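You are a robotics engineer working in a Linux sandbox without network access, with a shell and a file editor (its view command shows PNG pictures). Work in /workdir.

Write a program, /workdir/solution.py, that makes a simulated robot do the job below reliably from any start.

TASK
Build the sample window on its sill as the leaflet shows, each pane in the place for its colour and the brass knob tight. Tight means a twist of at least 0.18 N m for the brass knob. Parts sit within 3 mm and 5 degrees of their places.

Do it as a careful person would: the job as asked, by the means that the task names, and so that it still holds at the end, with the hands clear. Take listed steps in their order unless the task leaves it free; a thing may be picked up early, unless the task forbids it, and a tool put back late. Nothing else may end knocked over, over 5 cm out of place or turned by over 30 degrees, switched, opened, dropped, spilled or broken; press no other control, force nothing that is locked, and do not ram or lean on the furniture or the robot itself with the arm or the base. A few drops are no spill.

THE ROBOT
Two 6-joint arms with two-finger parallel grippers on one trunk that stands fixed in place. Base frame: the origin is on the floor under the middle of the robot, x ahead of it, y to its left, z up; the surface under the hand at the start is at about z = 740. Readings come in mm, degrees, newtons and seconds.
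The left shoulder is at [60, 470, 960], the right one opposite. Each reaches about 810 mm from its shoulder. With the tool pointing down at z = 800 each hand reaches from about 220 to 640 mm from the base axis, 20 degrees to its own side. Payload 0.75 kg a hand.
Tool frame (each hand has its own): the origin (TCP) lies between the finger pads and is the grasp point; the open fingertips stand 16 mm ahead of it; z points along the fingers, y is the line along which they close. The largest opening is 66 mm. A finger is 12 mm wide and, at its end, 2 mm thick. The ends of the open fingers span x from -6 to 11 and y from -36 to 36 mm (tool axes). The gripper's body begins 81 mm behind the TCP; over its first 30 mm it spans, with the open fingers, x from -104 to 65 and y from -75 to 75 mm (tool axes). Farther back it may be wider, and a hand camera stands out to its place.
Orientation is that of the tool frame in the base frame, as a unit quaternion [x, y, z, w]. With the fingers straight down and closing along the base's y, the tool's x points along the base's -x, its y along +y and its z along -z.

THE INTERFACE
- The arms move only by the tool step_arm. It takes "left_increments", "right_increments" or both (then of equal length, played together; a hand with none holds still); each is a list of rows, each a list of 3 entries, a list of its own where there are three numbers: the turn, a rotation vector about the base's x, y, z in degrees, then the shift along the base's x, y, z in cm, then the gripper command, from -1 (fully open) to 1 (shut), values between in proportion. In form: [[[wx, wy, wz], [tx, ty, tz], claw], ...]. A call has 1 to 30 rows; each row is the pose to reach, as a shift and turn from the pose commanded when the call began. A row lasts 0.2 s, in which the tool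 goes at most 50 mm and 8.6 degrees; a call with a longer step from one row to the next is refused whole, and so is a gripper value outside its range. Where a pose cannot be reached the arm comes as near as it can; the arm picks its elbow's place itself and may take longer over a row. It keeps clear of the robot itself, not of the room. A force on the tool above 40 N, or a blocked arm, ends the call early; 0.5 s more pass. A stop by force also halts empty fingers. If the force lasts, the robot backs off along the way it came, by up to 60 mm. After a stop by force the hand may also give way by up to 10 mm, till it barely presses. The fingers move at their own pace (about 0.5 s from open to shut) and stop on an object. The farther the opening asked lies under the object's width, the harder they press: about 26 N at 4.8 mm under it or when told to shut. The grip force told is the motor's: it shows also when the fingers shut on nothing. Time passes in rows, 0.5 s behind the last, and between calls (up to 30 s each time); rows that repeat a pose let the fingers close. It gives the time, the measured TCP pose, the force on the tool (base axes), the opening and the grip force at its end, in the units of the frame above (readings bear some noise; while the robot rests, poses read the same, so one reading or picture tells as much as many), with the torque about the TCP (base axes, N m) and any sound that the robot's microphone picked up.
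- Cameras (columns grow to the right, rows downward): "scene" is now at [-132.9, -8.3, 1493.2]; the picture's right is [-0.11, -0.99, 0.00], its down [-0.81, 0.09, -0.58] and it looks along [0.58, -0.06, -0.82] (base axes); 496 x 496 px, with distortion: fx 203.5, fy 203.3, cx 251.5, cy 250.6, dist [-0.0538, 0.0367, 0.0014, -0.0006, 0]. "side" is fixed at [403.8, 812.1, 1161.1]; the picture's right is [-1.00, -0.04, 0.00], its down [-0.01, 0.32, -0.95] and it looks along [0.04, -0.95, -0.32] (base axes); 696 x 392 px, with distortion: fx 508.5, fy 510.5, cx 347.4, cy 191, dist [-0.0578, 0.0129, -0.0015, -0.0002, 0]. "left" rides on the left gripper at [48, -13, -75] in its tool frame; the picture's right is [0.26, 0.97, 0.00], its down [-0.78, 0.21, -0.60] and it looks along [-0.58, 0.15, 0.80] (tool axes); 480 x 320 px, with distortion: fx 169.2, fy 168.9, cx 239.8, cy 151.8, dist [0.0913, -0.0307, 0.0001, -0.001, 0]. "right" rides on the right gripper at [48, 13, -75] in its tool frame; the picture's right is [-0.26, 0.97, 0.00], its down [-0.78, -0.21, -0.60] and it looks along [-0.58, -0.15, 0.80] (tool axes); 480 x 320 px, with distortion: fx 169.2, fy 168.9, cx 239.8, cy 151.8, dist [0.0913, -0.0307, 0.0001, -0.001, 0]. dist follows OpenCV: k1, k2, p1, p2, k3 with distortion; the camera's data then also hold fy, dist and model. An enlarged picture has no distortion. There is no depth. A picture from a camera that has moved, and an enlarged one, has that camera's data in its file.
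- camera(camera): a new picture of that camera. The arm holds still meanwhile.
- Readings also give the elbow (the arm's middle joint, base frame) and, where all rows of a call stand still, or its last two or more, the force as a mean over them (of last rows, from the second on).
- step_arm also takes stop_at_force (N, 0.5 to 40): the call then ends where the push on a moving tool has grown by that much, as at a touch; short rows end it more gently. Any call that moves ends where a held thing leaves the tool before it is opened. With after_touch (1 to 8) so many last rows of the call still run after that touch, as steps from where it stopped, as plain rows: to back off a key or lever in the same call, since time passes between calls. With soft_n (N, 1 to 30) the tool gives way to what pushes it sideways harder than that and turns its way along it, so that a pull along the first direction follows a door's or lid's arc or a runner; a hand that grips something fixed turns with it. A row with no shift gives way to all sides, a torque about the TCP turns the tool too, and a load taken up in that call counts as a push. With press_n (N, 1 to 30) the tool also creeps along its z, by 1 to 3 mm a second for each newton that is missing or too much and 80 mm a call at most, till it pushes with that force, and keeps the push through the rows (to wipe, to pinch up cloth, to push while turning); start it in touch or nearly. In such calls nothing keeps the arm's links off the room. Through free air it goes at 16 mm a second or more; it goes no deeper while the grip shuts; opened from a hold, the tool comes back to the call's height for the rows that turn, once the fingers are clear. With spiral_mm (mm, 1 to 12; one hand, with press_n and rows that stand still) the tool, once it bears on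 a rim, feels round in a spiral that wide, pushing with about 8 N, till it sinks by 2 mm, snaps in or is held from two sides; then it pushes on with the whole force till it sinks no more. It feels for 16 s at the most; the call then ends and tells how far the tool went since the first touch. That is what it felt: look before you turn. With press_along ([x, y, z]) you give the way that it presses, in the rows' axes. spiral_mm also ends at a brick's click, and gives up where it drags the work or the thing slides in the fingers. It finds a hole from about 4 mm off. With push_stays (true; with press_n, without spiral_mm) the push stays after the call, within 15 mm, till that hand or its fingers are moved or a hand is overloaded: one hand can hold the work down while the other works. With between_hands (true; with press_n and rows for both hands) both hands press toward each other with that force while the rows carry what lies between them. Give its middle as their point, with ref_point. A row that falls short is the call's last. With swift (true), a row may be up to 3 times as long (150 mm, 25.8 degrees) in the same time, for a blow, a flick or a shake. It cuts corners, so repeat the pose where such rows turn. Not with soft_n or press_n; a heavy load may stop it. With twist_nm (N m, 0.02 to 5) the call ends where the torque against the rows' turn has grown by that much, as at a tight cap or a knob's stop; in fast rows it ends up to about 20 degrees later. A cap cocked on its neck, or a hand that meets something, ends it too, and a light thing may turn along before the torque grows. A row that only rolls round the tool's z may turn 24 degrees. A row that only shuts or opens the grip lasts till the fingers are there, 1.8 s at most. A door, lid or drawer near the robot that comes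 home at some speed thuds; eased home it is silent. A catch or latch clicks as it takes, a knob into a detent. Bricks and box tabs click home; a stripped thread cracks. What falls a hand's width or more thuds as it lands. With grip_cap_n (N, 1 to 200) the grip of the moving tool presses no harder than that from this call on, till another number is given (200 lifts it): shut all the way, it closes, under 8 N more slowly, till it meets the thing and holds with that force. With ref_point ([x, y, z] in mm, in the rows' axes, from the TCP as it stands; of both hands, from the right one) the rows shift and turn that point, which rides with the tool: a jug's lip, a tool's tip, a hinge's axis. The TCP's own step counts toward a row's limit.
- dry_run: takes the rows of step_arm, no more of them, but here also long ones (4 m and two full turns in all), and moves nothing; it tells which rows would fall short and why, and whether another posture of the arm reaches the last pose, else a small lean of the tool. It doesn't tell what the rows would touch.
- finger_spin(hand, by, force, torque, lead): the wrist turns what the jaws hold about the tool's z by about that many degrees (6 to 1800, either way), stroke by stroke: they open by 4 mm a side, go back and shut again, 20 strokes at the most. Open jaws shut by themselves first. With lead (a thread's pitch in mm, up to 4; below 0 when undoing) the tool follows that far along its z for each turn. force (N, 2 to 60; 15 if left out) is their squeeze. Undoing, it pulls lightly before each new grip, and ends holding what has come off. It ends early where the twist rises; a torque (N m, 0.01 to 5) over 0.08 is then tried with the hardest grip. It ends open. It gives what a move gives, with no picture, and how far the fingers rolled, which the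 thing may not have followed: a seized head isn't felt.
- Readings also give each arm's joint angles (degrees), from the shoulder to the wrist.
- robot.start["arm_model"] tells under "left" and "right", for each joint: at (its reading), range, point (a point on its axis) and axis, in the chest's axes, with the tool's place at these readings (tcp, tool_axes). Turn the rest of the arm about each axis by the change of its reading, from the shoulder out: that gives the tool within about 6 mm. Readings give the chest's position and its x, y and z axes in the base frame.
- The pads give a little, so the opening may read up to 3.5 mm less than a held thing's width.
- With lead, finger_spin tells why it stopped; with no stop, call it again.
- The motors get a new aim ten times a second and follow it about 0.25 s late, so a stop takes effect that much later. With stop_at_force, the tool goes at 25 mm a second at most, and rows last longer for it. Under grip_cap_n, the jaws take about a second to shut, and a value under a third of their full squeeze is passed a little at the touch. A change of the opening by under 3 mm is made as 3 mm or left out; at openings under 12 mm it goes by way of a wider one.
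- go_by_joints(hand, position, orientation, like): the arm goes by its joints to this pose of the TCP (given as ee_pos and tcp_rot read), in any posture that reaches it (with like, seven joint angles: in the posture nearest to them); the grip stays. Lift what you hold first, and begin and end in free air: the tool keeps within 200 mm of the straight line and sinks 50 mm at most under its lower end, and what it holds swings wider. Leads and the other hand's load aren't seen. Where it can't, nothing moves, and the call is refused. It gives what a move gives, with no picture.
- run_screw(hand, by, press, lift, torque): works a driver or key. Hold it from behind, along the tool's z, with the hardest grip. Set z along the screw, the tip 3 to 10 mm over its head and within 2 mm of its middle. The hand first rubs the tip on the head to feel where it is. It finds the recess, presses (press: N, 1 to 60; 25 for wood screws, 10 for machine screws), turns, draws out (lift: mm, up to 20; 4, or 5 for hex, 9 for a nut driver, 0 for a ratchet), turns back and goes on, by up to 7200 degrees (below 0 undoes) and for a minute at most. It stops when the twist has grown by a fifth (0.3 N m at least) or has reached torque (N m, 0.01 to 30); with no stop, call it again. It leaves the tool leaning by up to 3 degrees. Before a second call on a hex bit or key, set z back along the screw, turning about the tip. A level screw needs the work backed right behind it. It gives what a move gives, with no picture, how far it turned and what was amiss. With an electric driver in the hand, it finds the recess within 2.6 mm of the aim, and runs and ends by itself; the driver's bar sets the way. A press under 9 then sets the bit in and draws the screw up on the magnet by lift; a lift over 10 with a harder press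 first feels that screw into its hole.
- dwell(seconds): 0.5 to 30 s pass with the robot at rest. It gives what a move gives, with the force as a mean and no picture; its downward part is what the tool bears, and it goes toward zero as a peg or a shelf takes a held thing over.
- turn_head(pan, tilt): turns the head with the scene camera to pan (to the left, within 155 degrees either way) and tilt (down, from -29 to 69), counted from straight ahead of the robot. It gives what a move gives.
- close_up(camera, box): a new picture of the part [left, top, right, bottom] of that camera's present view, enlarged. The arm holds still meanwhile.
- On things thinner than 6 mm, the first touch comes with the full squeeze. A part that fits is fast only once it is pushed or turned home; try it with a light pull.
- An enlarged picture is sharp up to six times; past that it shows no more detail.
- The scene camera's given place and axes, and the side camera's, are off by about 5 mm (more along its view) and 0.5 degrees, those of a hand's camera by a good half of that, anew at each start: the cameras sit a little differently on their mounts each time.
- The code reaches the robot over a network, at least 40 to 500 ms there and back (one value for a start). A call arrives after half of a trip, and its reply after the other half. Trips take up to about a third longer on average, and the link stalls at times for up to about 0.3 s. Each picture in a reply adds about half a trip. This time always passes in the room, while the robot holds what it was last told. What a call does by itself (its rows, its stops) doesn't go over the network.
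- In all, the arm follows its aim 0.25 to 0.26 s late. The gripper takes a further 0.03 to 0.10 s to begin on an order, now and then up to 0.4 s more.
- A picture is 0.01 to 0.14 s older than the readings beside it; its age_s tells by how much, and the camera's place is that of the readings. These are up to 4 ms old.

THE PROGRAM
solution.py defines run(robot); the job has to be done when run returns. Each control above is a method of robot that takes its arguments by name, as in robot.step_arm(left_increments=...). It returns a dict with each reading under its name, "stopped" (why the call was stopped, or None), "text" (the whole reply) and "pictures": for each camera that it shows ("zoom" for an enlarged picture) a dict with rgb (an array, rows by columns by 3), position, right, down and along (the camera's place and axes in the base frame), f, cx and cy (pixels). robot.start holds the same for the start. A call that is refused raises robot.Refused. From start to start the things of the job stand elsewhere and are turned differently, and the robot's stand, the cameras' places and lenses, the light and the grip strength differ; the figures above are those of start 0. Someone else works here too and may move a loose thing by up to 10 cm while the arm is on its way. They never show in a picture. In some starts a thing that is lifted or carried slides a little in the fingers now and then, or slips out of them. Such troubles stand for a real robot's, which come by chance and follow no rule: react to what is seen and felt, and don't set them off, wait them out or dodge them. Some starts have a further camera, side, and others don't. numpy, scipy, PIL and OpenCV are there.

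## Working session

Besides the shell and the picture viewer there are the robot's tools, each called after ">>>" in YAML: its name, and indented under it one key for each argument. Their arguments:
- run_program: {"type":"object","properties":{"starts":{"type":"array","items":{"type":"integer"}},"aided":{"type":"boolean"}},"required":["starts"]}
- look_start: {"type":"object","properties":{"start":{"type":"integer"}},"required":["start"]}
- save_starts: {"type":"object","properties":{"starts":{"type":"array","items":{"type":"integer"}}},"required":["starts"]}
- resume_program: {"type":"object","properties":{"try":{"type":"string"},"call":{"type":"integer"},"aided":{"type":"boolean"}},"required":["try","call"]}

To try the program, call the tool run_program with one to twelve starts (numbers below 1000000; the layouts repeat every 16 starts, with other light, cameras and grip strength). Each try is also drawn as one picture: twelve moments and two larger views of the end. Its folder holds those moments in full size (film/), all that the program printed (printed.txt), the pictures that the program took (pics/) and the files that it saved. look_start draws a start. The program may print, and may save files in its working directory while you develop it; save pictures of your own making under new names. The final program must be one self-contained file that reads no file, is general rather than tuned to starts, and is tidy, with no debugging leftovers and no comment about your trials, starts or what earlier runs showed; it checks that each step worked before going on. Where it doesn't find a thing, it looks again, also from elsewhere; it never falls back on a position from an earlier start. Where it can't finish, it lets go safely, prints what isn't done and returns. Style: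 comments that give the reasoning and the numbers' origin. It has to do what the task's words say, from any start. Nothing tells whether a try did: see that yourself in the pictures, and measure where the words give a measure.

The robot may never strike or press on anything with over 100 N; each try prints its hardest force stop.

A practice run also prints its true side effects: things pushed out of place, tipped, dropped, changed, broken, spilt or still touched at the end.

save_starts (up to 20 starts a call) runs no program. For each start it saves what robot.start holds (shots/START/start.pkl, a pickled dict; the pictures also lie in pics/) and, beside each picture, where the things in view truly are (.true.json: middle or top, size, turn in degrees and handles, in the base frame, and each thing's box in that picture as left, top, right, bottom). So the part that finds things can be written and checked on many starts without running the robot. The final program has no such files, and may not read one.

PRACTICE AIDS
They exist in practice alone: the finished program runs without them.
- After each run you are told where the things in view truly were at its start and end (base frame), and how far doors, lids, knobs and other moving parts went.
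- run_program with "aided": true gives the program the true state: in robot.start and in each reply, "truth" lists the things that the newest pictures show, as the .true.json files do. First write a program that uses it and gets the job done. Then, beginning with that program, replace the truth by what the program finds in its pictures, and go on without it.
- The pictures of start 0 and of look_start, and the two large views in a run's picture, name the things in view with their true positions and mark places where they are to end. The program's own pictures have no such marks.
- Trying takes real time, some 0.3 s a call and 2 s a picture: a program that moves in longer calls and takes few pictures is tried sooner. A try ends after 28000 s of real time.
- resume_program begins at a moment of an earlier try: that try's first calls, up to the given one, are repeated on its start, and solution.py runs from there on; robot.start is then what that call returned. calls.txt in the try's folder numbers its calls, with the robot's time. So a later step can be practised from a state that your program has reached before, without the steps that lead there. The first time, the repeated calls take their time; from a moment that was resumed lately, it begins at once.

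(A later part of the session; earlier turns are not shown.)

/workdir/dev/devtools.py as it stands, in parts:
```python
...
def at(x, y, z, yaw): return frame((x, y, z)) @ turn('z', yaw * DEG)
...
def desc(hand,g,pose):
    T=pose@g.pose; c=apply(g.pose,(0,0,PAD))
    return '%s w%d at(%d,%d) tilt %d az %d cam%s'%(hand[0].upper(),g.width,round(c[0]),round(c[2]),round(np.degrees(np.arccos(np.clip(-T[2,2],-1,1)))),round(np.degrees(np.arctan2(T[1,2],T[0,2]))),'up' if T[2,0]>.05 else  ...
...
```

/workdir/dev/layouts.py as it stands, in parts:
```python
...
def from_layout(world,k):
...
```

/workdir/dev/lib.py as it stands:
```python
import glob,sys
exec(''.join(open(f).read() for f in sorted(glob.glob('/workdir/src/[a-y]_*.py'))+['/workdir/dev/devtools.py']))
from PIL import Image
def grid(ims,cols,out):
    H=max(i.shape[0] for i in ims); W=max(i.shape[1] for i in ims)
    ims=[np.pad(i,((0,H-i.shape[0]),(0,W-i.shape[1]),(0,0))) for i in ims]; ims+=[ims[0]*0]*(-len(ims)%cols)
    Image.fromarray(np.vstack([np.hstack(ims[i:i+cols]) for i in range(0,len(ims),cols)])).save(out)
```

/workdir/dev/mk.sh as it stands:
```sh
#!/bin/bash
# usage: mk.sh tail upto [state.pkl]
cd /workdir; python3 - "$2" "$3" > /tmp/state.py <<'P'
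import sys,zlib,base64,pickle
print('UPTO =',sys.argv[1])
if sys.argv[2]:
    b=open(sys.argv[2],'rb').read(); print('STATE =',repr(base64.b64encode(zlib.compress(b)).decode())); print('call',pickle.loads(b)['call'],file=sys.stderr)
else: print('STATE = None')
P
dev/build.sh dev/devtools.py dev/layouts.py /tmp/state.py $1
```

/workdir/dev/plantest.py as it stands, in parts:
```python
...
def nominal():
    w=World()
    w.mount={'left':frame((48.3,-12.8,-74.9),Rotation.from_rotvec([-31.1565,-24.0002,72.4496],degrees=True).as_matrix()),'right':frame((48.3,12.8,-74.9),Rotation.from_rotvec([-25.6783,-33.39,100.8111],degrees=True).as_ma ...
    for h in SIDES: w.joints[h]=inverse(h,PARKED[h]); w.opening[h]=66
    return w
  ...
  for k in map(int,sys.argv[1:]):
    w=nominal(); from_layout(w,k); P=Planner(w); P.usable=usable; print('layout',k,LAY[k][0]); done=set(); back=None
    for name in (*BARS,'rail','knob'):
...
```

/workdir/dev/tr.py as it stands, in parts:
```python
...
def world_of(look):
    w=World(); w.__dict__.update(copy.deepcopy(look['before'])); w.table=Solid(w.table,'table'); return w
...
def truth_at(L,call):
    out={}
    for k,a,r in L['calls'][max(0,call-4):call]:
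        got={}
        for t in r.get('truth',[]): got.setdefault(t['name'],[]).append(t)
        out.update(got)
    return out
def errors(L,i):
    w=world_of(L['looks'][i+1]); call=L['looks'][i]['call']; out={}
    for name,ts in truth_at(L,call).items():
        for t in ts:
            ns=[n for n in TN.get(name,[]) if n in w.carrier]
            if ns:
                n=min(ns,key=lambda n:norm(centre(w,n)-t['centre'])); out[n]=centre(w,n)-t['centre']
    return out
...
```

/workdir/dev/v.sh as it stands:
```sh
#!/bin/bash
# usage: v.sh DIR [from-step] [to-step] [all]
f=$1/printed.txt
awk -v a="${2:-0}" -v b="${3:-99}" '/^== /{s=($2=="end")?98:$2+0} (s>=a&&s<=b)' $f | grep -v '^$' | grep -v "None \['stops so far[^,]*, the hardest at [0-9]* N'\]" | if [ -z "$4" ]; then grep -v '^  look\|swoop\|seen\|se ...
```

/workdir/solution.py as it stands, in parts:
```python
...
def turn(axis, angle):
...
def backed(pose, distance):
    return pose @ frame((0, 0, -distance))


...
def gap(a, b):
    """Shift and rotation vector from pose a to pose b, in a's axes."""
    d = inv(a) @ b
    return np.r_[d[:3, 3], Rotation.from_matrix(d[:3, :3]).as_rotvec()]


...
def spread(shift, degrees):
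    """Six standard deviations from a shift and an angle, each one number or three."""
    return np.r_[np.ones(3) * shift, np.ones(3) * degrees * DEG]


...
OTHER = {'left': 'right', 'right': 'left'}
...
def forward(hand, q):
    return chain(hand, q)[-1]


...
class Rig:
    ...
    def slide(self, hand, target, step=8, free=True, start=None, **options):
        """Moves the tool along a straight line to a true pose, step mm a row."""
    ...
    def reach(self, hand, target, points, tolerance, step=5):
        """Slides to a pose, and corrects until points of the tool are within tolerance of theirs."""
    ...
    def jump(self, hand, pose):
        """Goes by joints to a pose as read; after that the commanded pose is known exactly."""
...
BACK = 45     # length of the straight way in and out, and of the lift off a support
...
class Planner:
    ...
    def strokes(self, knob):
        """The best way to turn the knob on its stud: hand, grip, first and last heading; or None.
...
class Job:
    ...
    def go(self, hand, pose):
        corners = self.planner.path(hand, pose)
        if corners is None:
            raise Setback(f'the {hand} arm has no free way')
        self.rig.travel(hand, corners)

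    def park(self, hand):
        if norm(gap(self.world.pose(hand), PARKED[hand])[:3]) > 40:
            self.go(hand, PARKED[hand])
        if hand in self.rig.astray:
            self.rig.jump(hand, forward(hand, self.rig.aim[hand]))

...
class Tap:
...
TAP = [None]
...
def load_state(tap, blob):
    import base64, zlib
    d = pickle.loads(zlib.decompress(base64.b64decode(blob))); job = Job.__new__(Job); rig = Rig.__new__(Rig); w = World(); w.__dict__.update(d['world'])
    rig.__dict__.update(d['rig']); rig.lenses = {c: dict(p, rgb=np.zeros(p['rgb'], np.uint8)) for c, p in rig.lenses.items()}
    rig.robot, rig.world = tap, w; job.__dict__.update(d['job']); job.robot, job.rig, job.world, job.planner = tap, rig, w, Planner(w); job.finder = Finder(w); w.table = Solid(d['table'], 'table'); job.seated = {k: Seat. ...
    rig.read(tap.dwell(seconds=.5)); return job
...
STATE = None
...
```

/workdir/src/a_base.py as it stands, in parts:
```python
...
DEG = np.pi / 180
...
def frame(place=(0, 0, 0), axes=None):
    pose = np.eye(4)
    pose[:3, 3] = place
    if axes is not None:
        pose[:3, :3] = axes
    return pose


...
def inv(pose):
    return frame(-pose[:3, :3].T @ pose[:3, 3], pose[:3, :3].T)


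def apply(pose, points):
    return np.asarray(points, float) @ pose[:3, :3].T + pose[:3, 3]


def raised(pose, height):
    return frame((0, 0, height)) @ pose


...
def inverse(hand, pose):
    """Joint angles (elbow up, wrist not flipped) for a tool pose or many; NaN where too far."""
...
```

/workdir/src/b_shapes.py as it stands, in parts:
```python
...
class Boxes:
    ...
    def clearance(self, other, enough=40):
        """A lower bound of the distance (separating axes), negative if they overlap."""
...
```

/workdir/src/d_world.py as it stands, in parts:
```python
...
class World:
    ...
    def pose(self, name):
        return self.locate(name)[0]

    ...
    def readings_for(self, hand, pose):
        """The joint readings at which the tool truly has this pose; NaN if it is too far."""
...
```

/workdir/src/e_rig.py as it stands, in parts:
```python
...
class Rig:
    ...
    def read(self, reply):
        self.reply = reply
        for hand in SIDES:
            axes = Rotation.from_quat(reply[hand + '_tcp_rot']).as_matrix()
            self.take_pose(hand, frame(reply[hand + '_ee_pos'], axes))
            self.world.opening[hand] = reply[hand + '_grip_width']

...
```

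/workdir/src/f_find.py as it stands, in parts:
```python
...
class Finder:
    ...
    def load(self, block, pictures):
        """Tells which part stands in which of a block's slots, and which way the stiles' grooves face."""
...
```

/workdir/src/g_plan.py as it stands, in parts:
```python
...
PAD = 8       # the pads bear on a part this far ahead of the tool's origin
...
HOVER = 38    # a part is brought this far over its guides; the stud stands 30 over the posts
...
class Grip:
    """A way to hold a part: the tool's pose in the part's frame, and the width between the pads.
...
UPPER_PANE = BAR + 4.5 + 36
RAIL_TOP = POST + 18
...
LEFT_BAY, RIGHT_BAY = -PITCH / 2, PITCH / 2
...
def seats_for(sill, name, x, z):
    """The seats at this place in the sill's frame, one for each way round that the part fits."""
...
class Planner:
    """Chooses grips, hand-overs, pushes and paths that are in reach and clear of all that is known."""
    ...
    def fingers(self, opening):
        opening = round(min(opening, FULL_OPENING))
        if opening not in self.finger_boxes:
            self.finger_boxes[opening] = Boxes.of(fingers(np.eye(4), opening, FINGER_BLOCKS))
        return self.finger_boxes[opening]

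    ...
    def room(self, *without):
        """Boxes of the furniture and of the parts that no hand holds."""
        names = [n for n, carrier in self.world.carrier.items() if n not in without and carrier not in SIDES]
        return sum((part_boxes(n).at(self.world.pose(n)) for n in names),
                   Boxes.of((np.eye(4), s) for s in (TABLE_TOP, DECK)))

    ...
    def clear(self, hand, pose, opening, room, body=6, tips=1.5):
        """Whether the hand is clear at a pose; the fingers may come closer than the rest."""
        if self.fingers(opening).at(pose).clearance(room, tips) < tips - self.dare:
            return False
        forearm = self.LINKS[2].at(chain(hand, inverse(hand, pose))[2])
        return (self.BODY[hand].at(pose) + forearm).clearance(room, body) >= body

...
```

View /tmp/a.png

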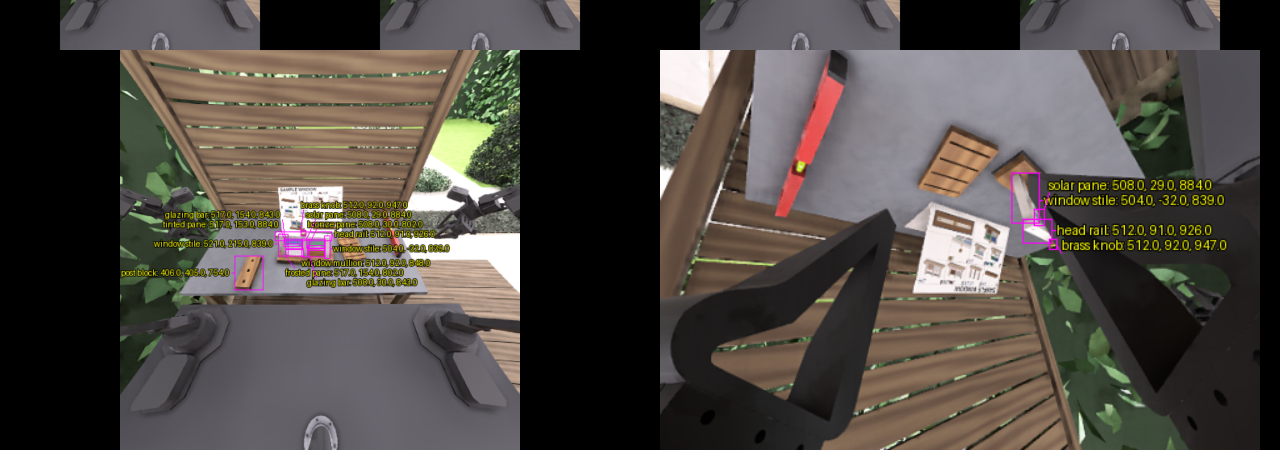

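```bash
cd /workdir && W=250 dev/v.sh runs/027_start40 14 14 all | grep -v search | cut -c1-130 | awk '!/^  look/ || NR%6==0' | head -30; cat > /tmp/x.py <<'E'
__name__='x'; exec(open('/workdir/dev/tr.py').read())
L=pickle.load(open('runs/027_start40/log.pkl','rb')); w=world_of(L['looks'][-1]); P=Planner(w); h='left'; name='blue'
print(w.errors[h,'zero']/DEG)
G=Grip(inv(w.relative[name]),5); room=P.room(name)
for seat in seats_for(w.pose('sill'),name,LEFT_BAY,UPPER_PANE):
    tool=seat.pose@G.pose; print(desc(h,G,seat.pose),seat.entry,seat.most_fall)
    for z in (seat.entry+HOVER,seat.entry+14,seat.entry,seat.most_fall,20,10,0):
        p=raised(tool,z); print('  ',z,inverse(h,p)/DEG,w.readings_for(h,p)/DEG,P.clear(h,p,13,room,5),round(P.fingers(4).at(p).clearance(room),1))
E
python3 /tmp/x.py
```

```text
== 14 (call 730, 895 s)
blue R w5 at(21,28) tilt 20 az 83 camup pass cost 9.0
   width 4.1 29.9 off [ 0.97 -0.11 -1.23  0.09  0.13  0.01]
  look 196 (#745) 0.2s s r r blue 174 0.61, green 4 0.69, near stile 59 0.93, pane block 578 0.73, right 28 0.89, sill 68 0.67
  look 202 (#760) 0.2s s l l blue 230 0.56, bronze 1 0.06, far stile 39 0.88, first bar 19 0.85, green 9 0.75, left 109 0.90, mull
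   width 4.1 29.9 off [ 0.06  0.59  0.69 -0.26 -0.22  0.06]
SETBACK the blue is out of reach
  look 206 (#776) 0.1s s s s blue 69 0.79, far stile 44 0.87, first bar 48 0.90, green 44 0.51, knob 24 0.64, mullion 53 0.71, nea
  look 212 (#776) 0.1s s s s blue 69 0.79, far stile 44 0.87, first bar 48 0.90, green 43 0.52, knob 23 0.64, mullion 53 0.71, nea
blue L w5 at(-20,30) tilt 31 az -53 camdn seat cost 5.1
      seen 0.67 [ 0.17  1.47 32.04  0.17  2.65 31.65] tilt [-0.39  0.2   0.61] hand [-0.02 -0.12  0.55 -0.38 -0.19  0.29] [-20.6, 
SETBACK the blue cannot be seated as it is held
  look 215 (#787) 0.1s s s s blue 69 0.79, far stile 44 0.88, first bar 48 0.90, green 44 0.51, knob 24 0.64, mullion 53 0.71, nea
  look 221 (#787) 0.1s s s s blue 69 0.79, far stile 44 0.88, first bar 48 0.90, green 43 0.52, knob 24 0.64, mullion 54 0.69, nea
SETBACK the blue is out of reach
  look 226 (#790) 0.2s s s s blue 69 0.77, far stile 44 0.88, first bar 48 0.90, green 43 0.51, knob 24 0.64, mullion 54 0.69, nea
SETBACK the blue is out of reach
  look 231 (#793) 0.1s s s s blue 69 0.76, far stile 44 0.88, first bar 48 0.90, green 43 0.53, knob 24 0.64, mullion 54 0.69, nea
  look 237 (#793) 0.1s s s s blue 69 0.77, far stile 44 0.88, first bar 48 0.90, green 43 0.53, knob 24 0.64, mullion 54 0.69, nea
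SETBACK the blue is out of reach
Traceback (most recent call last):
  File "solution.py", line 2071, in run
    job.at = k; save_state(job, tap, '%02d' % k); job.attempt(*step)
                                                  ~~~~~~~~~~~^^^^^^^
  File "solution.py", line 1947, in attempt
    raise Setback(reason)
<run_path>.Setback: the blue is out of reach
[ 0.02  0.44 -0.19 -0.03  1.53 -1.78]
L w5 at(-20,30) tilt 60 az -91 camup 70.0 30.0
   108.0 [ -27.59   60.67   15.96  -53.22   75.15 -116.46] [ -27.5    57.54   22.68  -54.4    71.44 -111.42] True 40
   84.0 [ -27.59   56.84   28.15  -55.34   70.26 -109.35] [ -27.5    55.59   31.11  -56.23   67.76 -105.78] True 40
   70.0 [ -27.59   56.35   31.78  -56.31   68.49 -106.57] [ -27.5    55.35   34.24  -57.19   66.17 -103.18] True 40
   30.0 [ -27.59   56.9    38.36  -58.92   64.67 -100.01] [-27.5   56.26  40.14 -59.79  62.62 -96.82] True 7.2
   20 [-27.59  57.33  39.45 -59.55  63.9  -98.57] [-27.5   56.74  41.13 -60.42  61.89 -95.4 ] True 0.6
   10 [-27.59  57.84  40.38 -60.17  63.17 -97.18] [-27.5   57.3   41.96 -61.04  61.21 -94.03] False 0.1
   0 [-27.59  58.42  41.16 -60.78  62.5  -95.84] [-27.5   57.93  42.66 -61.65  60.58 -92.72] False -7.7
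L w5 at(-20,30) tilt 60 az 89 camup 70.0 30.0
   108.0 [-52.72    nan    nan    nan    nan    nan] [-52.72    nan    nan    nan    nan    nan] True 40
   84.0 [-52.72    nan    nan    nan    nan    nan] [-52.72    nan    nan    nan    nan    nan] True 40
   70.0 [-52.72    nan    nan    nan    nan    nan] [-52.72    nan    nan    nan    nan    nan] True 31.3
   30.0 [-52.72    nan    nan    nan    nan    nan] [-52.72    nan    nan    nan    nan    nan] False 1.1
   20 [-52.72    nan    nan    nan    nan    nan] [-52.72    nan    nan    nan    nan    nan] False 1.0
   10 [-52.72    nan    nan    nan    nan    nan] [-52.72    nan    nan    nan    nan    nan] False 0.3
   0 [-52.72    nan    nan    nan    nan    nan] [-52.72    nan    nan    nan    nan    nan] False -8.0
```

```bash
cd /workdir && cat > /tmp/p.py <<'E'
src=open('/workdir/dev/plantest.py').read().replace("w=nominal(); from_layout(w,k);","w=nominal(); from_layout(w,k); w.relative['sill']=frame((-float(os.environ['DX']),0,0))@w.relative['sill'];")
exec(src)
E
(DX=0 python3 /tmp/p.py 8 12 15 > /tmp/o0.txt &  DX=30 python3 /tmp/p.py 8 12 15 > /tmp/o30.txt; wait); for f in /tmp/o0.txt /tmp/o30.txt; do echo $f; grep -v 'fetch\|pull\|push' $f | sed 's/pick [^|]*|//; s/ *[0-9.]*s c/ c/' | cut -c1-110; done
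```

```text
/tmp/o0.txt
layout 8 (575, -60)
  mullion c4.5   pass(up 1.0) | seat R w26 at(0,60) tilt 50 az 0 camup fall 0 q3 63 q5 44
  far stile c2.3   seat L w26 at(0,85) tilt 30 az 0 camdn fall 0 q3 40 q5 64
  near stile c3.3   pass(up 0.9) | seat R w26 at(0,132) tilt 20 az 0 camdn fall 0 q3 60 q5 65
  bronze c7.7   seat R w5 at(0,28) tilt 40 az 90 camup fall 81 q3 40 q5 78
  frosted c13.4   seat R w5 at(0,28) tilt 70 az 90 camdn fall 101 q3 35 q5 62
  second bar c11.9   pass(up 0.9) | seat L w20 at(-17,8) tilt 60 az -90 camdn fall 72 q3 39 q5 62
  first bar c5.7   seat R w20 at(0,8) tilt 35 az 90 camdn fall 46 q3 43 q5 74
  green c2.3   seat R w5 at(0,28) tilt 40 az 90 camup fall 0 q3 40 q5 78
  blue c10.8   pass(up 0.6) | seat L w5 at(-42,28) tilt 60 az -90 camup fall 30 q3 41 q5 66
  rail c6.8   seat R w28 at(40,4) tilt 40 az 90 camup fall 0 q3 38 q5 75
  knob c1.3   seat R w27 at(0,20) tilt 35 az 45 camdn fall 0 q3 51 q5 53
  strokes R w27 at(0,16) tilt 50 az 0 camdn 100
layout 12 (575, 40)
  mullion c2.7   seat L w26 at(0,132) tilt 40 az 0 camup fall 0 q3 39 q5 63
  near stile c1.2   seat L w24 at(0,132) tilt 30 az -90 camup fall 0 q3 49 q5 75
  far stile c4.3   pass(up 1.0) | seat R w26 at(0,60) tilt 50 az 0 camup fall 0 q3 70 q5 40
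  bronze c12.1   seat R w5 at(-21,28) tilt 60 az 90 camup fall 109 q3 41 q5 66
  frosted c11.6   pass(up 1.0) | seat L w5 at(21,28) tilt 40 az -90 camup fall 93 q3 40 q5 78
  first bar c7.0   seat L w20 at(0,8) tilt 45 az -90 camdn fall 58 q3 49 q5 68
  second bar c11.5   seat R w20 at(-34,8) tilt 45 az 90 camdn fall 70 q3 35 q5 70
  green c6.8   seat R w5 at(-21,28) tilt 60 az 90 camup fall 28 q3 41 q5 66
  blue c8.1   pass(up 1.0) | seat L w5 at(21,28) tilt 60 az -90 camup fall 28 q3 58 q5 69
  rail c9.4   pass(up 1.0) | seat L w28 at(-40,4) tilt 50 az -90 camup fall 0 q3 44 q5 69
  knob c1.5   seat L w27 at(0,20) tilt 40 az -45 camdn fall 0 q3 54 q5 45
  strokes L w27 at(0,16) tilt 50 az 0 camdn 90
layout 15 (575, -10)
  mullion c5.7   pass(up 0.9) | seat R w26 at(0,85) tilt 60 az 0 camup fall 0 q3 51 q5 50
  far stile c1.2   seat L w26 at(0,85) tilt 30 az 0 camdn fall 0 q3 59 q5 54
  near stile c3.7   pass(up 0.9) | seat R w26 at(0,132) tilt 20 az 0 camup fall 0 q3 45 q5 72
  bronze c9.3   seat R w5 at(0,28) tilt 50 az 90 camup fall 93 q3 38 q5 72
  frosted c12.6   pass(up 1.0) | seat L w5 at(-21,28) tilt 50 az -90 camup fall 101 q3 39 q5 72
  first bar c7.5   seat L w20 at(0,8) tilt 50 az -90 camdn fall 62 q3 40 q5 66
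  second bar c6.7   seat R w20 at(0,8) tilt 45 az 90 camdn fall 58 q3 41 q5 69
  green c3.9   seat R w5 at(0,28) tilt 50 az 90 camup fall 12 q3 38 q5 72
  blue c8.0   pass(up 1.0) | seat L w5 at(-21,28) tilt 50 az -90 camup fall 20 q3 39 q5 72
  rail c10.7   pass(up 1.0) | seat R w28 at(-40,-4) tilt 50 az 90 camup fall 0 q3 36 q5 69
  knob c1.9   seat R w27 at(0,20) tilt 45 az 45 camdn fall 0 q3 53 q5 39
  strokes R w27 at(0,16) tilt 55 az 0 camdn 85
/tmp/o30.txt
layout 8 (575, -60)
  mullion c4.1   pass(up 1.0) | seat R w24 at(0,132) tilt 40 az 90 camup fall 0 q3 49 q5 65
  far stile c1.5   seat L w26 at(0,85) tilt 30 az 0 camdn fall 0 q3 53 q5 59
  near stile c3.1   pass(up 0.9) | seat R w26 at(0,132) tilt 20 az 0 camdn fall 0 q3 70 q5 61
  bronze c5.5   seat R w5 at(0,28) tilt 30 az 90 camup fall 65 q3 45 q5 79
  frosted c10.6   seat R w5 at(0,28) tilt 60 az 90 camdn fall 93 q3 44 q5 60
  second bar c7.5   seat R w20 at(0,8) tilt 50 az 90 camdn fall 62 q3 39 q5 62
  first bar c4.7   seat R w20 at(0,8) tilt 30 az 90 camdn fall 40 q3 54 q5 71
  green c1.2   seat R w5 at(0,28) tilt 30 az 90 camup fall 0 q3 45 q5 79
  blue c7.6   pass(up 1.0) | seat L w5 at(-21,28) tilt 50 az -90 camup fall 20 q3 41 q5 66
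  rail c10.2   seat R w28 at(60,4) tilt 30 az 90 camup fall 0 q3 49 q5 76
  knob c0.9   seat R w27 at(0,20) tilt 30 az 45 camdn fall 0 q3 54 q5 57
  strokes R w27 at(0,16) tilt 50 az 0 camdn 120
layout 12 (575, 40)
  mullion c2.0   seat L w26 at(0,132) tilt 40 az 0 camup fall 0 q3 51 q5 59
  near stile c0.6   seat L w24 at(0,132) tilt 20 az -90 camup fall 0 q3 55 q5 75
  far stile c4.0   pass(up 1.0) | seat R w26 at(0,60) tilt 50 az 0 camup fall 0 q3 78 q5 41
  bronze c9.0   seat R w5 at(0,28) tilt 50 az 90 camup fall 93 q3 41 q5 67
  frosted c10.3   pass(up 0.7) | seat L w5 at(0,28) tilt 40 az -90 camup fall 81 q3 51 q5 72
  first bar c4.1   seat L w20 at(0,8) tilt 25 az -90 camdn fall 32 q3 42 q5 77
  second bar c6.9   seat R w20 at(0,8) tilt 45 az 90 camdn fall 58 q3 42 q5 65
  green c3.6   seat R w5 at(0,28) tilt 50 az 90 camup fall 12 q3 41 q5 67
  blue c7.9   pass(up 1.0) | seat L w5 at(21,28) tilt 60 az -90 camup fall 28 q3 69 q5 65
  rail c0.0  NO ROUTE (0 picks)
  knob c1.1   seat L w27 at(0,20) tilt 35 az -45 camdn fall 0 q3 57 q5 50
  strokes L w27 at(0,16) tilt 50 az 0 camdn 110
layout 15 (575, -10)
  mullion c3.5   seat L w24 at(0,132) tilt 50 az -90 camup fall 0 q3 37 q5 62
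  far stile c0.7   seat L w26 at(0,132) tilt 20 az 0 camup fall 0 q3 51 q5 70
  near stile c3.3   pass(up 0.9) | seat R w26 at(0,132) tilt 20 az 0 camup fall 0 q3 57 q5 67
  bronze c7.2   seat R w5 at(0,28) tilt 40 az 90 camup fall 81 q3 44 q5 73
  frosted c11.2   pass(up 1.0) | seat L w5 at(-21,28) tilt 40 az -90 camup fall 93 q3 44 q5 73
  first bar c5.5   seat L w20 at(0,8) tilt 35 az -90 camdn fall 46 q3 39 q5 72
  second bar c4.8   seat R w20 at(0,8) tilt 35 az 90 camdn fall 46 q3 46 q5 70
  green c1.8   seat R w5 at(0,28) tilt 40 az 90 camup fall 0 q3 44 q5 73
  blue c7.0   pass(up 0.6) | seat L w5 at(0,28) tilt 50 az -90 camup fall 12 q3 50 q5 66
  rail c12.3   pass(up 0.4) | seat L w28 at(40,4) tilt 50 az -90 camup fall 0 q3 47 q5 64
  knob c1.5   seat R w27 at(0,20) tilt 40 az 45 camdn fall 0 q3 56 q5 44
  strokes R w27 at(0,16) tilt 50 az 0 camdn 95
```

```bash
cd /workdir && cat > dev/knob.py <<'E'
__name__='x'; exec(open('/workdir/dev/tr.py').read())
L=pickle.load(open(sys.argv[1]+'/log.pkl','rb')); a,b=int(sys.argv[2]),int(sys.argv[3]); off=int(os.environ.get('OFF',0))
for i in range(a,b+1):
    k,arg,r=L['calls'][i-1-off]
    if k!='step_arm': continue
    w=world_of([l for l in L['looks'] if l['call']>=i or l is L['looks'][-1]][0])
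    h='left' if 'left_increments' in arg else 'right'; rows=arg[h+'_increments']
    w.joints[h]=q=inverse(h,frame(r[h+'_ee_pos'],Rotation.from_quat(r[h+'_tcp_rot']).as_matrix()))
    T=w.pose(h); d=apply(T,(0,0,PAD))-apply(w.pose('mullion'),(0,0,RAIL_TOP+16)); 
    print(i,'%2d'%len(rows),'w%4.1f'%r[h+'_grip_width'],'pad',d.round(1),'tool axes',(T[:3,:3].T@d).round(1),'head %4.0f'%np.degrees(np.arctan2(T[1,1],T[0,1])),'q',(q/DEG).round(0),'F',r[h+'_contact_force'],'Mz',r[h+'_moment'][2],(r['stopped'] or '')[30:50])
E
python3 dev/knob.py runs/027_start42 870 907
```

```text
872  4 w38.1 pad [-0.5  0.5  0.7] tool axes [-1.   0.1 -0. ] head -145 q [ 39.  50.  42.  42.  88. -94.] F [12.6, 9.1, 3.6] Mz 0.24 
873  4 w27.4 pad [-0.4  0.3  0.5] tool axes [-0.7  0.2 -0. ] head -145 q [ 39.  50.  42.  42.  88. -94.] F [9.1, 5.5, 2.1] Mz 0.12 
874 30 w27.3 pad [1.2 0.6 0.5] tool axes [-1.3 -0.3  0.6] head  126 q [ 57.  24.  87. -32.  29.  36.] F [-7.1, -13.5, 0.5] Mz 0.2 
875 24 w27.2 pad [ 0.3 -0.4  0.5] tool axes [-0.6 -0.2 -0. ] head   65 q [ 66.  52.  36. -47.  92.  86.] F [4.5, 12.6, 4.3] Mz -0.28 
876  3 w38.2 pad [0.3 0.1 0.4] tool axes [-0.5  0.2 -0.1] head   64 q [ 66.  52.  36. -47.  92.  86.] F [3.5, 9.2, 1.9] Mz -0.23 
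877 25 w38.2 pad [ 0.1 -0.7  1.1] tool axes [-0.3  0.3 -1.2] head -145 q [ 39.  50.  41.  42.  88. -93.] F [4.3, 4.0, 0.9] Mz 0.06 
880  4 w38.2 pad [0.8 0.7 2.8] tool axes [-2.  -1.  -1.9] head -145 q [ 39.  50.  41.  42.  88. -93.] F [-15.8, -11.7, -4.7] Mz -0.26 
881  4 w38.2 pad [-0.1 -0.8 -2.9] tool axes [2.5 0.5 1.7] head -145 q [ 39.  50.  42.  42.  87. -94.] F [14.2, 10.7, 3.2] Mz 0.28 
882  4 w38.2 pad [-0.1 -0.7 -2.7] tool axes [2.3 0.5 1.6] head -145 q [ 39.  50.  42.  42.  88. -94.] F [-6.4, -5.1, -3.0] Mz -0.03 
883  4 w38.2 pad [1.  0.5 4.6] tool axes [-3.1 -1.1 -3.4] head -145 q [ 39.  50.  41.  42.  88. -93.] F [0.9, 0.1, -0.1] Mz -0.01 
884  4 w38.2 pad [ 0.2 -0.1  0.1] tool axes [ 0.1 -0.1 -0.2] head -145 q [ 39.  50.  42.  42.  87. -93.] F [1.0, -0.1, 0.4] Mz 0.1 
885  4 w27.4 pad [ 0.1 -0.1  0.2] tool axes [-0.  -0.  -0.2] head -145 q [ 39.  49.  42.  42.  87. -93.] F [4.6, 4.4, 1.4] Mz 0.14 
886 30 w27.2 pad [ 0.  -0.4 -0.2] tool axes [ 0.3 -0.4 -0. ] head  127 q [ 57.  24.  88. -32.  29.  36.] F [-6.3, -13.4, 0.1] Mz 0.25 
887 24 w23.9 pad [ 4.5 -4.8 -0.2] tool axes [-4.2 -2.4  4.5] head   64 q [ 66.  52.  37. -47.  92.  86.] F [8.4, 10.5, 3.3] Mz -0.1 
888  3 w37.9 pad [ 0.  -0.6 -0.4] tool axes [ 0.1 -0.5  0.5] head   65 q [ 66.  52.  37. -47.  92.  86.] F [3.3, 7.6, 2.7] Mz -0.25 
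889 25 w37.9 pad [ 1.3 -1.  -1.6] tool axes [ 2.2 -0.5 -0. ] head -145 q [ 38.  50.  42.  42.  88. -93.] F [14.1, 10.3, 1.9] Mz 0.25 
892  4 w37.9 pad [ 0.4 -0.1 -0.7] tool axes [ 0.7 -0.3  0.3] head -145 q [ 39.  50.  42.  42.  88. -94.] F [-11.4, -8.7, -4.0] Mz -0.26 
893  4 w26.3 pad [ 0.  -0.4 -2.9] tool axes [2.4 0.2 1.8] head -145 q [ 39.  50.  43.  42.  87. -94.] F [16.8, 11.3, 2.7] Mz 0.25 
894 30 w23.9 pad [0.3 1.5 1.7] tool axes [-2.   1.  -0.3] head  127 q [ 57.  24.  88. -31.  29.  36.] F [-2.8, -8.5, -0.4] Mz 0.41 
895 24 w22.0 pad [ 6.7 -5.6  1.8] tool axes [-7.2 -2.2  4.7] head   65 q [ 66.  52.  38. -47.  91.  86.] F [4.3, -0.8, -0.4] Mz 0.13 
896  3 w37.9 pad [-0.5  0.2  0.8] tool axes [-0.2 -0.  -1. ] head   65 q [ 66.  52.  38. -47.  91.  86.] F [-3.4, -10.5, -3.4] Mz 0.22 
897 25 w37.9 pad [-1.6 -0.1 -0.2] tool axes [-0.5  1.4  0.7] head -145 q [ 39.  49.  43.  42.  87. -94.] F [-9.6, -7.4, -3.6] Mz -0.13 
900  4 w37.9 pad [0.  0.3 4.1] tool axes [-3.1 -0.2 -2.7] head -145 q [ 39.  49.  42.  42.  88. -93.] F [-3.2, -2.2, -0.3] Mz -0.13 
901  4 w37.9 pad [-0.  -0.5 -4.2] tool axes [3.2 0.3 2.7] head -145 q [ 39.  50.  42.  42.  88. -93.] F [10.0, 6.5, 1.2] Mz 0.15 
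902  4 w37.9 pad [0.1 0.4 0.5] tool axes [-0.5 -0.3 -0.1] head -145 q [ 39.  50.  42.  42.  88. -94.] F [11.1, 8.8, 2.1] Mz 0.22 
903  4 w27.2 pad [0.2 0.2 0.3] tool axes [-0.2 -0.3 -0.2] head -145 q [ 39.  50.  41.  42.  88. -94.] F [10.5, 7.3, 2.7] Mz 0.16 
904 30 w23.8 pad [1.3 2.5 4.1] tool axes [-4.7  1.2 -1.1] head  127 q [ 57.  24.  87. -31.  29.  35.] F [-2.0, -9.0, -0.2] Mz 0.4 
905 24 w 0.0 pad [12.2 -7.9  9.9] tool axes [-17.2  -1.4   3.5] head   64 q [ 65.  51.  37. -48.  91.  87.] F [8.8, 16.1, 4.5] Mz -0.35 : the held thing lef
906  3 w37.9 pad [11.2 -7.9 10.3] tool axes [-16.8  -1.9   2.4] head   64 q [ 65.  51.  37. -48.  91.  86.] F [-7.7, -19.5, -4.2] Mz 0.29 
907 26 w37.9 pad [-0.3  1.1 21.8] tool axes [-16.2  -0.  -14.6] head -145 q [ 39.  51.  35.  42.  93. -89.] F [-10.3, -7.8, -2.8] Mz -0.02 
```

```bash
cd /workdir && cat dev/t_k4.py | head -40; for r in 022 023 024; do echo "== $r"; grep -v '^$' runs/${r}_start0/printed.txt | grep -v '^  look' | tail -12 | cut -c1-190; done; grep -h "  width" runs/025_start3*/printed.txt runs/027_start*/printed.txt | awk '{printf "%d ", $3}' | tr ' ' '\n' | sort -n | uniq -c | tr '\n' ';'
```

```text
import traceback
def run(robot):
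    tap = Tap(robot); TAP[0] = tap
    try:
        job = load_state(tap, STATE); w = job.world; rig = job.rig; P = job.planner; name = 'knob'
        K = lambda h=0: w.pose('mullion') @ frame((0, 0, 165 + h))
        hand, grip, a, b = [s for s in P.strokes(K()) if s[0] == 'left'][0]
        def tool(h, heading): return frame(K(h)[:3, 3]) @ turn('z', heading) @ grip.pose
        def off(): return apply(inv(K()), w.pose(name)[:3, 3])
        def heading():
            z = w.pose(hand)[:3, 2]; raw = np.arctan2(z[1], z[0]) - np.arctan2(grip.pose[1, 2], grip.pose[0, 2]); return a + .5 - (a + .5 - raw) % (2 * np.pi)
        print(desc(hand, grip, np.eye(4)), a / DEG, b / DEG, heading() / DEG)
        def torques():
            r = rig.reply; M = np.array(r[hand + '_moment']); F = np.array(r[hand + '_contact_force']); fr, mo, _ = w.bent_chain(hand, w.joints[hand]); T = fr[6]
            return mo.T @ np.r_[F / 1000, M + np.cross(T[:3, 3] / 1000, F)]
        def look(slip=.3):
            w.loosen(name, spread(slip, (slip, slip, 0)), frame((0, 0, 15)))
            w.loosen('mullion', spread(.1, .3)); w.loosen('rail', spread(.6, .1)); w.loosen('sill', spread((.3, .3, 0), (0, 0, .3)))
            m = [K(12)[:3, 3]]
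            rig.look(('scene', m, 160), (hand, m, 30)); print('    seen', off(), 'sill', np.degrees(np.arctan2(w.pose('sill')[1, 0], w.pose('sill')[0, 0])).round(2))
        def again():
            rig.grip(hand, 38, 3); w.hand_to(name, 'mullion'); h = off()[2]; t = heading()
            rig.glide(hand, [w.readings_for(hand, tool(h, t)) for t in np.linspace(t, a, int((a - t) / (7 * DEG)) + 2)[1:]])
            rig.reach(hand, tool(h, a), [(0, 0, PAD)], 1.2); rig.grip(hand, 0, 4); w.put(name, 'mullion', frame((0, 0, 165 + h)), spread(.5, .1)); w.hand_to(name, hand)
        def truth(what='knob'):
            t = [x for x in rig.reply.get('truth', []) if what in x['name']]
            return (t[0]['yaw'], t[0]['centre'], t[0]['foot_top_z']) if t else None
        for shut, nm, step in ((0, .02, 3), (0, .05, 3), (0, .1, 3), (1, .05, 2), (1, .1, 2), (1, .13, 2), (1, .16, 2), (1, .18, 2), (1, .2, 2), (1, .23, 2), (1, .26, 2), (1, .18, 6), (1, .22, 6)):
            rig.grip(hand, 40, 3); w.put(name, 'mullion', frame((0, 0, 165)), spread(.5, .1)); t = heading()
            rig.glide(hand, [w.readings_for(hand, tool(0, t)) for t in np.linspace(t, a, int(abs(a - t) / (7 * DEG)) + 2)[1:]])
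            rig.reach(hand, tool(0, a), [(0, 0, PAD)], 1.5)
            if shut: rig.grip(hand, 0, 4)
            b = a - 50 * DEG
            ok = rig.glide(hand, [w.readings_for(hand, tool(0, t)) for t in np.linspace(a, b, int((a - b) / (step * DEG)) + 1)[1:]], False, twist_nm=nm)
            print('shut', shut, 'nm', nm, 'step', step, 'done', ok, 'turned', round((a - heading()) / DEG, 1), truth(), rig.reply[hand + '_moment'])
        rig.grip(hand, 40, 3); rig.slide(hand, backed(w.pose(hand), 45))
    except Exception: traceback.print_exc(file=__import__('sys').stdout)
    dump(tap); print('\n' * 3000)
== 022
   63 62.9 [-0.05, -0.29, 0.28] [-17.8, 12.5, 0.0] (31.0, [524.0, -10.0, 947.0], [935.0, 959.0]) -90.0
   66 65.9 [-0.04, -0.2, 0.26] [-18.1, 13.0, 0.3] (31.0, [524.0, -10.0, 947.0], [935.0, 959.0]) -90.0
   69 69.2 [-0.17, -0.14, 0.31] [-19.7, 12.9, -0.2] (31.0, [525.0, -10.0, 947.0], [935.0, 959.0]) -90.0
   72 71.8 [-0.03, -0.27, 0.35] [-18.9, 13.8, -0.1] (31.0, [524.0, -10.0, 947.0], [935.0, 959.0]) -90.0
   75 75.1 [0.02, -0.32, 0.33] [-19.5, 13.0, -0.3] (30.0, [525.0, -10.0, 947.0], [935.0, 959.0]) -90.0
   78 77.9 [0.03, -0.25, 0.41] [-17.7, 10.6, 0.2] (30.0, [523.0, -10.0, 947.0], [935.0, 959.0]) -90.0
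   81 80.7 [-0.03, -0.27, 0.29] [-21.8, 13.4, 0.0] (30.0, [524.0, -10.0, 947.0], [935.0, 959.0]) -90.0
   84 83.9 [0.04, -0.19, 0.38] [-22.4, 14.1, -0.8] (30.0, [524.0, -10.0, 947.0], [935.0, 959.0]) -90.0
   87 86.7 [0.01, -0.32, 0.42] [-23.7, 14.4, -0.8] (30.0, [525.0, -10.0, 947.0], [935.0, 959.0]) -90.0
   90 89.7 [-0.01, -0.17, 0.5] [-18.8, 12.2, -0.1] (29.0, [525.0, -10.0, 947.0], [935.0, 959.0]) -90.0
    seen [-0.15 -1.02 -2.88] sill -90.56
== s2 (call 1050, 1398 s)
== 023
     reach [-0.58  0.62 -0.34]
tilt 50 depth 12 step 3 sweep 60 (29.0, [525.0, -9.0, 947.0], [935.0, 959.0]) -> (27.0, [527.0, -10.0, 947.0], [935.0, 959.0]) width 27.0 27.0 25.8
     reach [-0.56  0.17  1.15]
tilt 50 depth 2 step 3 sweep 20 (29.0, [525.0, -10.0, 947.0], [935.0, 959.0]) -> (27.0, [524.0, -10.0, 947.0], [935.0, 959.0]) width 27.0 25.8 25.8
none 50 -5
     reach [ 0.51 -0.31 -3.24]
     reach [ 0.65  0.73 -0.33]
tilt 70 depth 8 step 3 sweep 35 (28.0, [524.0, -10.0, 949.0], [937.0, 960.0]) -> (27.0, [521.0, -9.0, 947.0], [935.0, 959.0]) width 27.4 27.0 25.8
     reach [0.77 0.2  0.46]
tilt 70 depth 0 step 3 sweep 25 (28.0, [524.0, -10.0, 947.0], [935.0, 959.0]) -> (27.0, [519.0, -9.0, 947.0], [935.0, 959.0]) width 24.7 23.6 26.0
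     reach [ 0.43  0.24 -0.84]
tilt 40 depth 8 step 3 sweep 60 (28.0, [524.0, -9.0, 947.0], [935.0, 959.0]) -> (26.0, [524.0, -10.0, 947.0], [935.0, 959.0]) width 27.0 27.4 26.1
== 024
     reach [ 1.26 -1.26 -1.48]
     reach [ 0.03 -0.54 -3.53]
     reach [ 0.26  0.49 -0.34]
shut 1 nm 0.26 step 2 done True turned 51.1 (26.0, [522.0, -8.0, 948.0], [936.0, 960.0]) [0.41, 0.24, 0.07]
     reach [-0.01  0.02  3.14]
     reach [-0.03 -0.06  0.61]
   #1085 step_arm stopped in row 9 (left hand): the torque grew by the amount asked; the commanded pose is now the measured one ['stopped in row 9 (left hand): the torque grew by the amount 
shut 1 nm 0.18 step 6 done False turned 43.6 (28.0, [526.0, -10.0, 947.0], [935.0, 959.0]) [-0.32, -0.03, -0.15]
     reach [ 0.34 -1.32 -3.33]
     reach [-0.69 -0.2  -4.38]
     reach [-0.25  1.22 -1.87]
shut 1 nm 0.22 step 6 done True turned 49.8 (25.0, [526.0, -9.0, 948.0], [936.0, 959.0]) [0.18, 0.23, 0.06]
      1 18;      6 19;     15 20;      5 21;      3 22;     17 23;     22 24;     11 25;      7 27;      6 28;      5 29;     10 30;     17 32;     16 33;
```

```bash
cd /workdir && cat > /tmp/x.py <<'E'
__name__='x'; exec(open('/workdir/dev/tr.py').read())
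for s in (37,38,41,42,43):
    L=pickle.load(open('runs/027_start%d/log.pkl'%s,'rb')); out=[]; first=[i for i,(k,a,r) in enumerate(L['calls']) if 'twist_nm' in a][0]
    w=world_of([l for l in L['looks'] if l['call']>=first][0]); yaws=[]
    for i,(k,arg,r) in enumerate(L['calls']):
        if i<first or k!='step_arm': continue
        h='left' if 'left_increments' in arg else 'right'; rows=arg[h+'_increments']; pa=L['calls'][i-1][1].get(h+'_increments',[])
        if len(rows)==30 and rows[0][2]==1 and len(pa)==4 and not r['stopped']:
            w.joints[h]=q=inverse(h,frame(r[h+'_ee_pos'],Rotation.from_quat(r[h+'_tcp_rot']).as_matrix())); T=w.pose(h)
            d=(T[:3,3]-apply(w.pose('mullion'),(0,0,RAIL_TOP+16)))/1000; F=np.array(r[h+'_contact_force'])
            t=[t['yaw'] for t in truth_at(dict(calls=L['calls']),min(i+7,len(L['calls']))).get('brass knob',[])]
            out.append('%.2f'%(r[h+'_moment'][2]+np.cross(d,F)[2])+('(%d)'%t[0] if t else '')); g=r[h+'_gripper_force']
    print(s,g,' '.join(out))
E
python3 /tmp/x.py; for d in runs/025_start3* runs/027_start*; do echo -n "$d "; grep -h "  width" $d/printed.txt | awk '{printf "%s/%d ", $2,$3}' | cut -c1-110; echo; done
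```

```text
37 27.7 0.28(-21) 0.27(-151) 0.27(80) 0.23(-51) 0.29(-179) 0.30(51) 0.25(-79) 0.28(151) 0.29(21) 0.27(-108) 0.31(122) 0.29(-8) 0.22(-138) 0.31(92) 0.26(-37) 0.28(-166) 0.38(88) 0.52(81) 0.56(80) 0.56(78)
38 24.7 0.15(-86) 0.09(-56) 0.11(-25) 0.12(6) 0.15(36) 0.11(69) 0.13(-143) 0.41(-149) 0.30(-153) 0.36(-156)
41 32.9 0.12(149) 0.16(2) 0.16(-143) 0.13(72) 0.15(-73) 0.14(142) 0.16(-4) 0.15(-148) 0.14(67) 0.13(-77) 0.16(139) 0.13(0) 0.13(-145) 0.14(71) 0.10(-73) 0.26(-97) 0.42(-100) 0.45(-103) 0.46(-104) 0.53(-106) 0.54(-108) 0.53(-109) 0.49(-110)
42 20.8 0.21(138) 0.25(-12) 0.26(-163) 0.24(47) 0.21(-102) 0.21(110) 0.26(-39) 0.20(173) 0.27(23) 0.25(-127) 0.23(84) 0.17(-65) 0.23(147) 0.23(-1) 0.30(-92) 0.45(-99) 0.43(-101)
43 24.2 0.22(-33) 0.21(-178) 0.19(36) 0.21(-108) 0.23(107) 0.20(-38) 0.22(177) 0.21(33) 0.24(-113) 0.25(102) 0.25(-43) 0.20(174) 0.19(29) 0.24(-116) 0.24(100) 0.42(87) 0.58(83) 0.56(78)
runs/025_start32 23.3/19 25.5/20 25.5/19 25.2/19 4.1/20 4.1/20 4.1/20 19.2/20 19.2/19 4.1/20 4.1/19 4.1/19 

runs/025_start33 
runs/025_start34 23.2/22 25.4/23 23.2/23 23.2/23 4.0/23 4.0/22 4.0/23 19.2/23 0.0/18 5.6/22 

runs/025_start35 23.4/24 23.0/24 25.4/23 25.4/24 25.4/23 3.9/23 3.9/24 19.1/23 19.1/24 19.1/24 3.9/23 3.9/24 

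runs/027_start36 26.9/33 23.1/33 25.3/33 23.2/33 

runs/027_start37 23.0/28 23.0/28 25.3/27 25.2/28 25.3/28 4.1/28 3.9/27 19.0/27 19.0/28 3.9/27 4.1/27 27.0/27 27.0/27 

runs/027_start38 27.4/25 23.1/25 23.1/25 23.2/24 4.1/24 4.1/25 4.1/25 19.2/25 19.0/25 4.1/24 4.1/25 4.1/25 27.2/25 27.0/25 

runs/027_start39 19.1/32 26.9/32 27.1/33 23.0/32 23.0/32 23.0/33 23.0/33 23.0/32 3.9/33 3.9/32 19.1/32 19.1/33 3.9/32 3.9/33 27

runs/027_start40 27.4/30 4.1/30 25.2/30 25.2/30 25.2/30 22.9/29 22.9/29 4.1/30 4.1/30 19.2/30 18.9/30 18.9/29 4.1/30 4.1/29 4.1

runs/027_start41 19.0/33 23.0/32 23.0/32 23.1/32 22.9/33 23.1/32 3.9/33 3.9/33 19.0/32 19.0/32 3.9/32 3.9/33 27.0/32 27.0/32 

runs/027_start42 26.9/21 23.2/20 25.5/20 23.2/20 23.2/21 4.1/20 4.1/21 4.1/20 19.2/21 19.2/20 4.1/21 4.1/20 27.3/20 27.3/20 

runs/027_start43 27.2/24 4.0/23 25.4/24 25.4/24 25.4/24 25.4/23 4.0/24 4.0/24 4.0/24 4.0/24 19.1/23 19.1/23 4.0/24 4.0/24 4.0/2
```

```bash
cd /workdir && cat dev/ed.py dev/build.sh dev/lib.py; cat > dev/t_j.py <<'E'
import traceback
def run(robot):
    tap = Tap(robot); TAP[0] = tap
    try:
        job = load_state(tap, STATE); w = job.world; rig = job.rig; P = job.planner
        hand, grip, first, last = P.strokes(apply(w.pose('mullion'), (0, 0, RAIL_TOP)))
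        tool = frame(apply(w.pose('mullion'), (0, 0, RAIL_TOP + 6))) @ turn('z', first) @ grip.pose
        job.park(OTHER[hand]); rig.grip(hand, 44, 3); job.go(hand, backed(tool, BACK))
        def show(t): print(t, rig.reply['clock'], gap(tool, w.pose(hand)) / spread(1, 1), rig.reply[hand + '_contact_force'], (rig.aim[hand] - w.joints[hand]) / DEG)
        def hop():
            try: rig.jump(hand, forward(hand, w.joints[hand] + rig.sag[hand])); show('jumped')
            except robot.Refused as e: print('refused', e)
        show('back'); hop(); hop()
        rig.reach(hand, tool, [(0, 0, PAD)], 1.5); show('at'); hop(); hop()
        for k in range(3):
            rig.slide(hand, backed(tool, 40), 2, stop_at_force=1); show('stopped'); hop()
            rig.slide(hand, backed(tool, 20), 4); show('slid'); rig.slide(hand, tool, 4); show('slid')
        rig.grip(hand, 0, 4); show('shut'); hop(); rig.grip(hand, 44, 4); show('open')
    except Exception: traceback.print_exc(file=__import__('sys').stdout)
    print('\n' * 3000)
E
cp solution.py /tmp/sol_prev.py; dev/mk.sh dev/t_j.py 99 runs/027_start42/state_17.pkl
```

```text
def edit(path, *pairs):
    path='/workdir/src/'+path if '/' not in path else path
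    s=open(path).read()
    for a,b in pairs:
        if isinstance(a,tuple):
            i=s.index(a[0]); j=s.index(a[1],i) if a[1] else len(s); s=s[:i]+b+s[j:]
        else:
            assert s.count(a)==1,(path,a,s.count(a)); s=s.replace(a,b)
    open(path,'w').write(s)
#!/bin/bash
# usage: build.sh tail-file...
cd /workdir; cat src/[a-y]_*.py "$@" > solution.py; python3 -m py_compile solution.py && wc -l solution.py
import glob,sys
exec(''.join(open(f).read() for f in sorted(glob.glob('/workdir/src/[a-y]_*.py'))+['/workdir/dev/devtools.py']))
from PIL import Image
def grid(ims,cols,out):
    H=max(i.shape[0] for i in ims); W=max(i.shape[1] for i in ims)
    ims=[np.pad(i,((0,H-i.shape[0]),(0,W-i.shape[1]),(0,0))) for i in ims]; ims+=[ims[0]*0]*(-len(ims)%cols)
    Image.fromarray(np.vstack([np.hstack(ims[i:i+cols]) for i in range(0,len(ims),cols)])).save(out)
2079 solution.pycall 750
```

>>> resume_program:
  try: "027_start42"
  call: 750
  aided: true

```text
start 42: the program ran to its end; ended at 1057 s after 23 calls; force stops 0; side effects: none; picture: runs/028_start42/film.png
truly, at the start (base frame, mm): window stile middle [392.0, 330.0, 837.0], turned -67.0 degrees; window mullion middle [327.0, 303.0, 845.0], turned -67.0 degrees; window stile middle [263.0, 276.0, 837.0], turned 113.0 degrees; frosted pane middle [443.0, -353.0, 781.0], turned -83.0 degrees; bronze pane middle [344.0, -366.0, 781.0], turned -83.0 degrees; tinted pane middle [493.0, -347.0, 781.0], turned -83.0 degrees; solar pane middle [393.0, -360.0, 781.0], turned -83.0 degrees; glazing bar middle [581.0, 206.0, 748.0], turned -51.0 degrees; glazing bar middle [272.0, -196.0, 748.0], turned -2.0 degrees; head rail middle [302.0, -6.0, 749.0], turned -86.0 degrees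; brass knob middle [545.0, -69.0, 752.0], turned -143.0 degrees; window sill middle [425.0, -10.0, 755.0], turned -90.0 degrees; pane block middle [418.0, -356.0, 750.0], turned -83.0 degrees; post block middle [327.0, 303.0, 754.0], turned -67.0 degrees; leaflet middle [720.0, -94.0, 873.0], turned -91.0 degrees
truly, at the end (base frame, mm): window stile middle [425.0, -134.0, 839.0], turned 90.0 degrees; window mullion middle [425.0, -10.0, 847.0], turned -90.0 degrees; window stile middle [425.0, 114.0, 839.0], turned -90.0 degrees; frosted pane middle [425.0, 53.0, 802.0], turned -90.0 degrees; bronze pane middle [425.0, -72.0, 802.0], turned -90.0 degrees; tinted pane middle [425.0, 52.0, 884.0], turned 90.0 degrees; solar pane middle [425.0, -72.0, 884.0], turned -90.0 degrees; glazing bar middle [425.0, 52.0, 843.0], turned -90.0 degrees; glazing bar middle [425.0, -72.0, 843.0], turned -90.0 degrees; head rail middle [425.0, -10.0, 926.0], turned -90.0 degrees; brass knob middle [425.0, -10.0, 953.0], turned -73.0 degrees; window sill middle [425.0, -10.0, 755.0], turned -90.0 degrees; leaflet middle [720.0, -94.0, 873.0], turned -91.0 degrees; post block middle [329.0, 304.0, 754.0], turned -67.0 degrees; pane block middle [418.0, -356.0, 750.0], turned -83.0 degrees
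```

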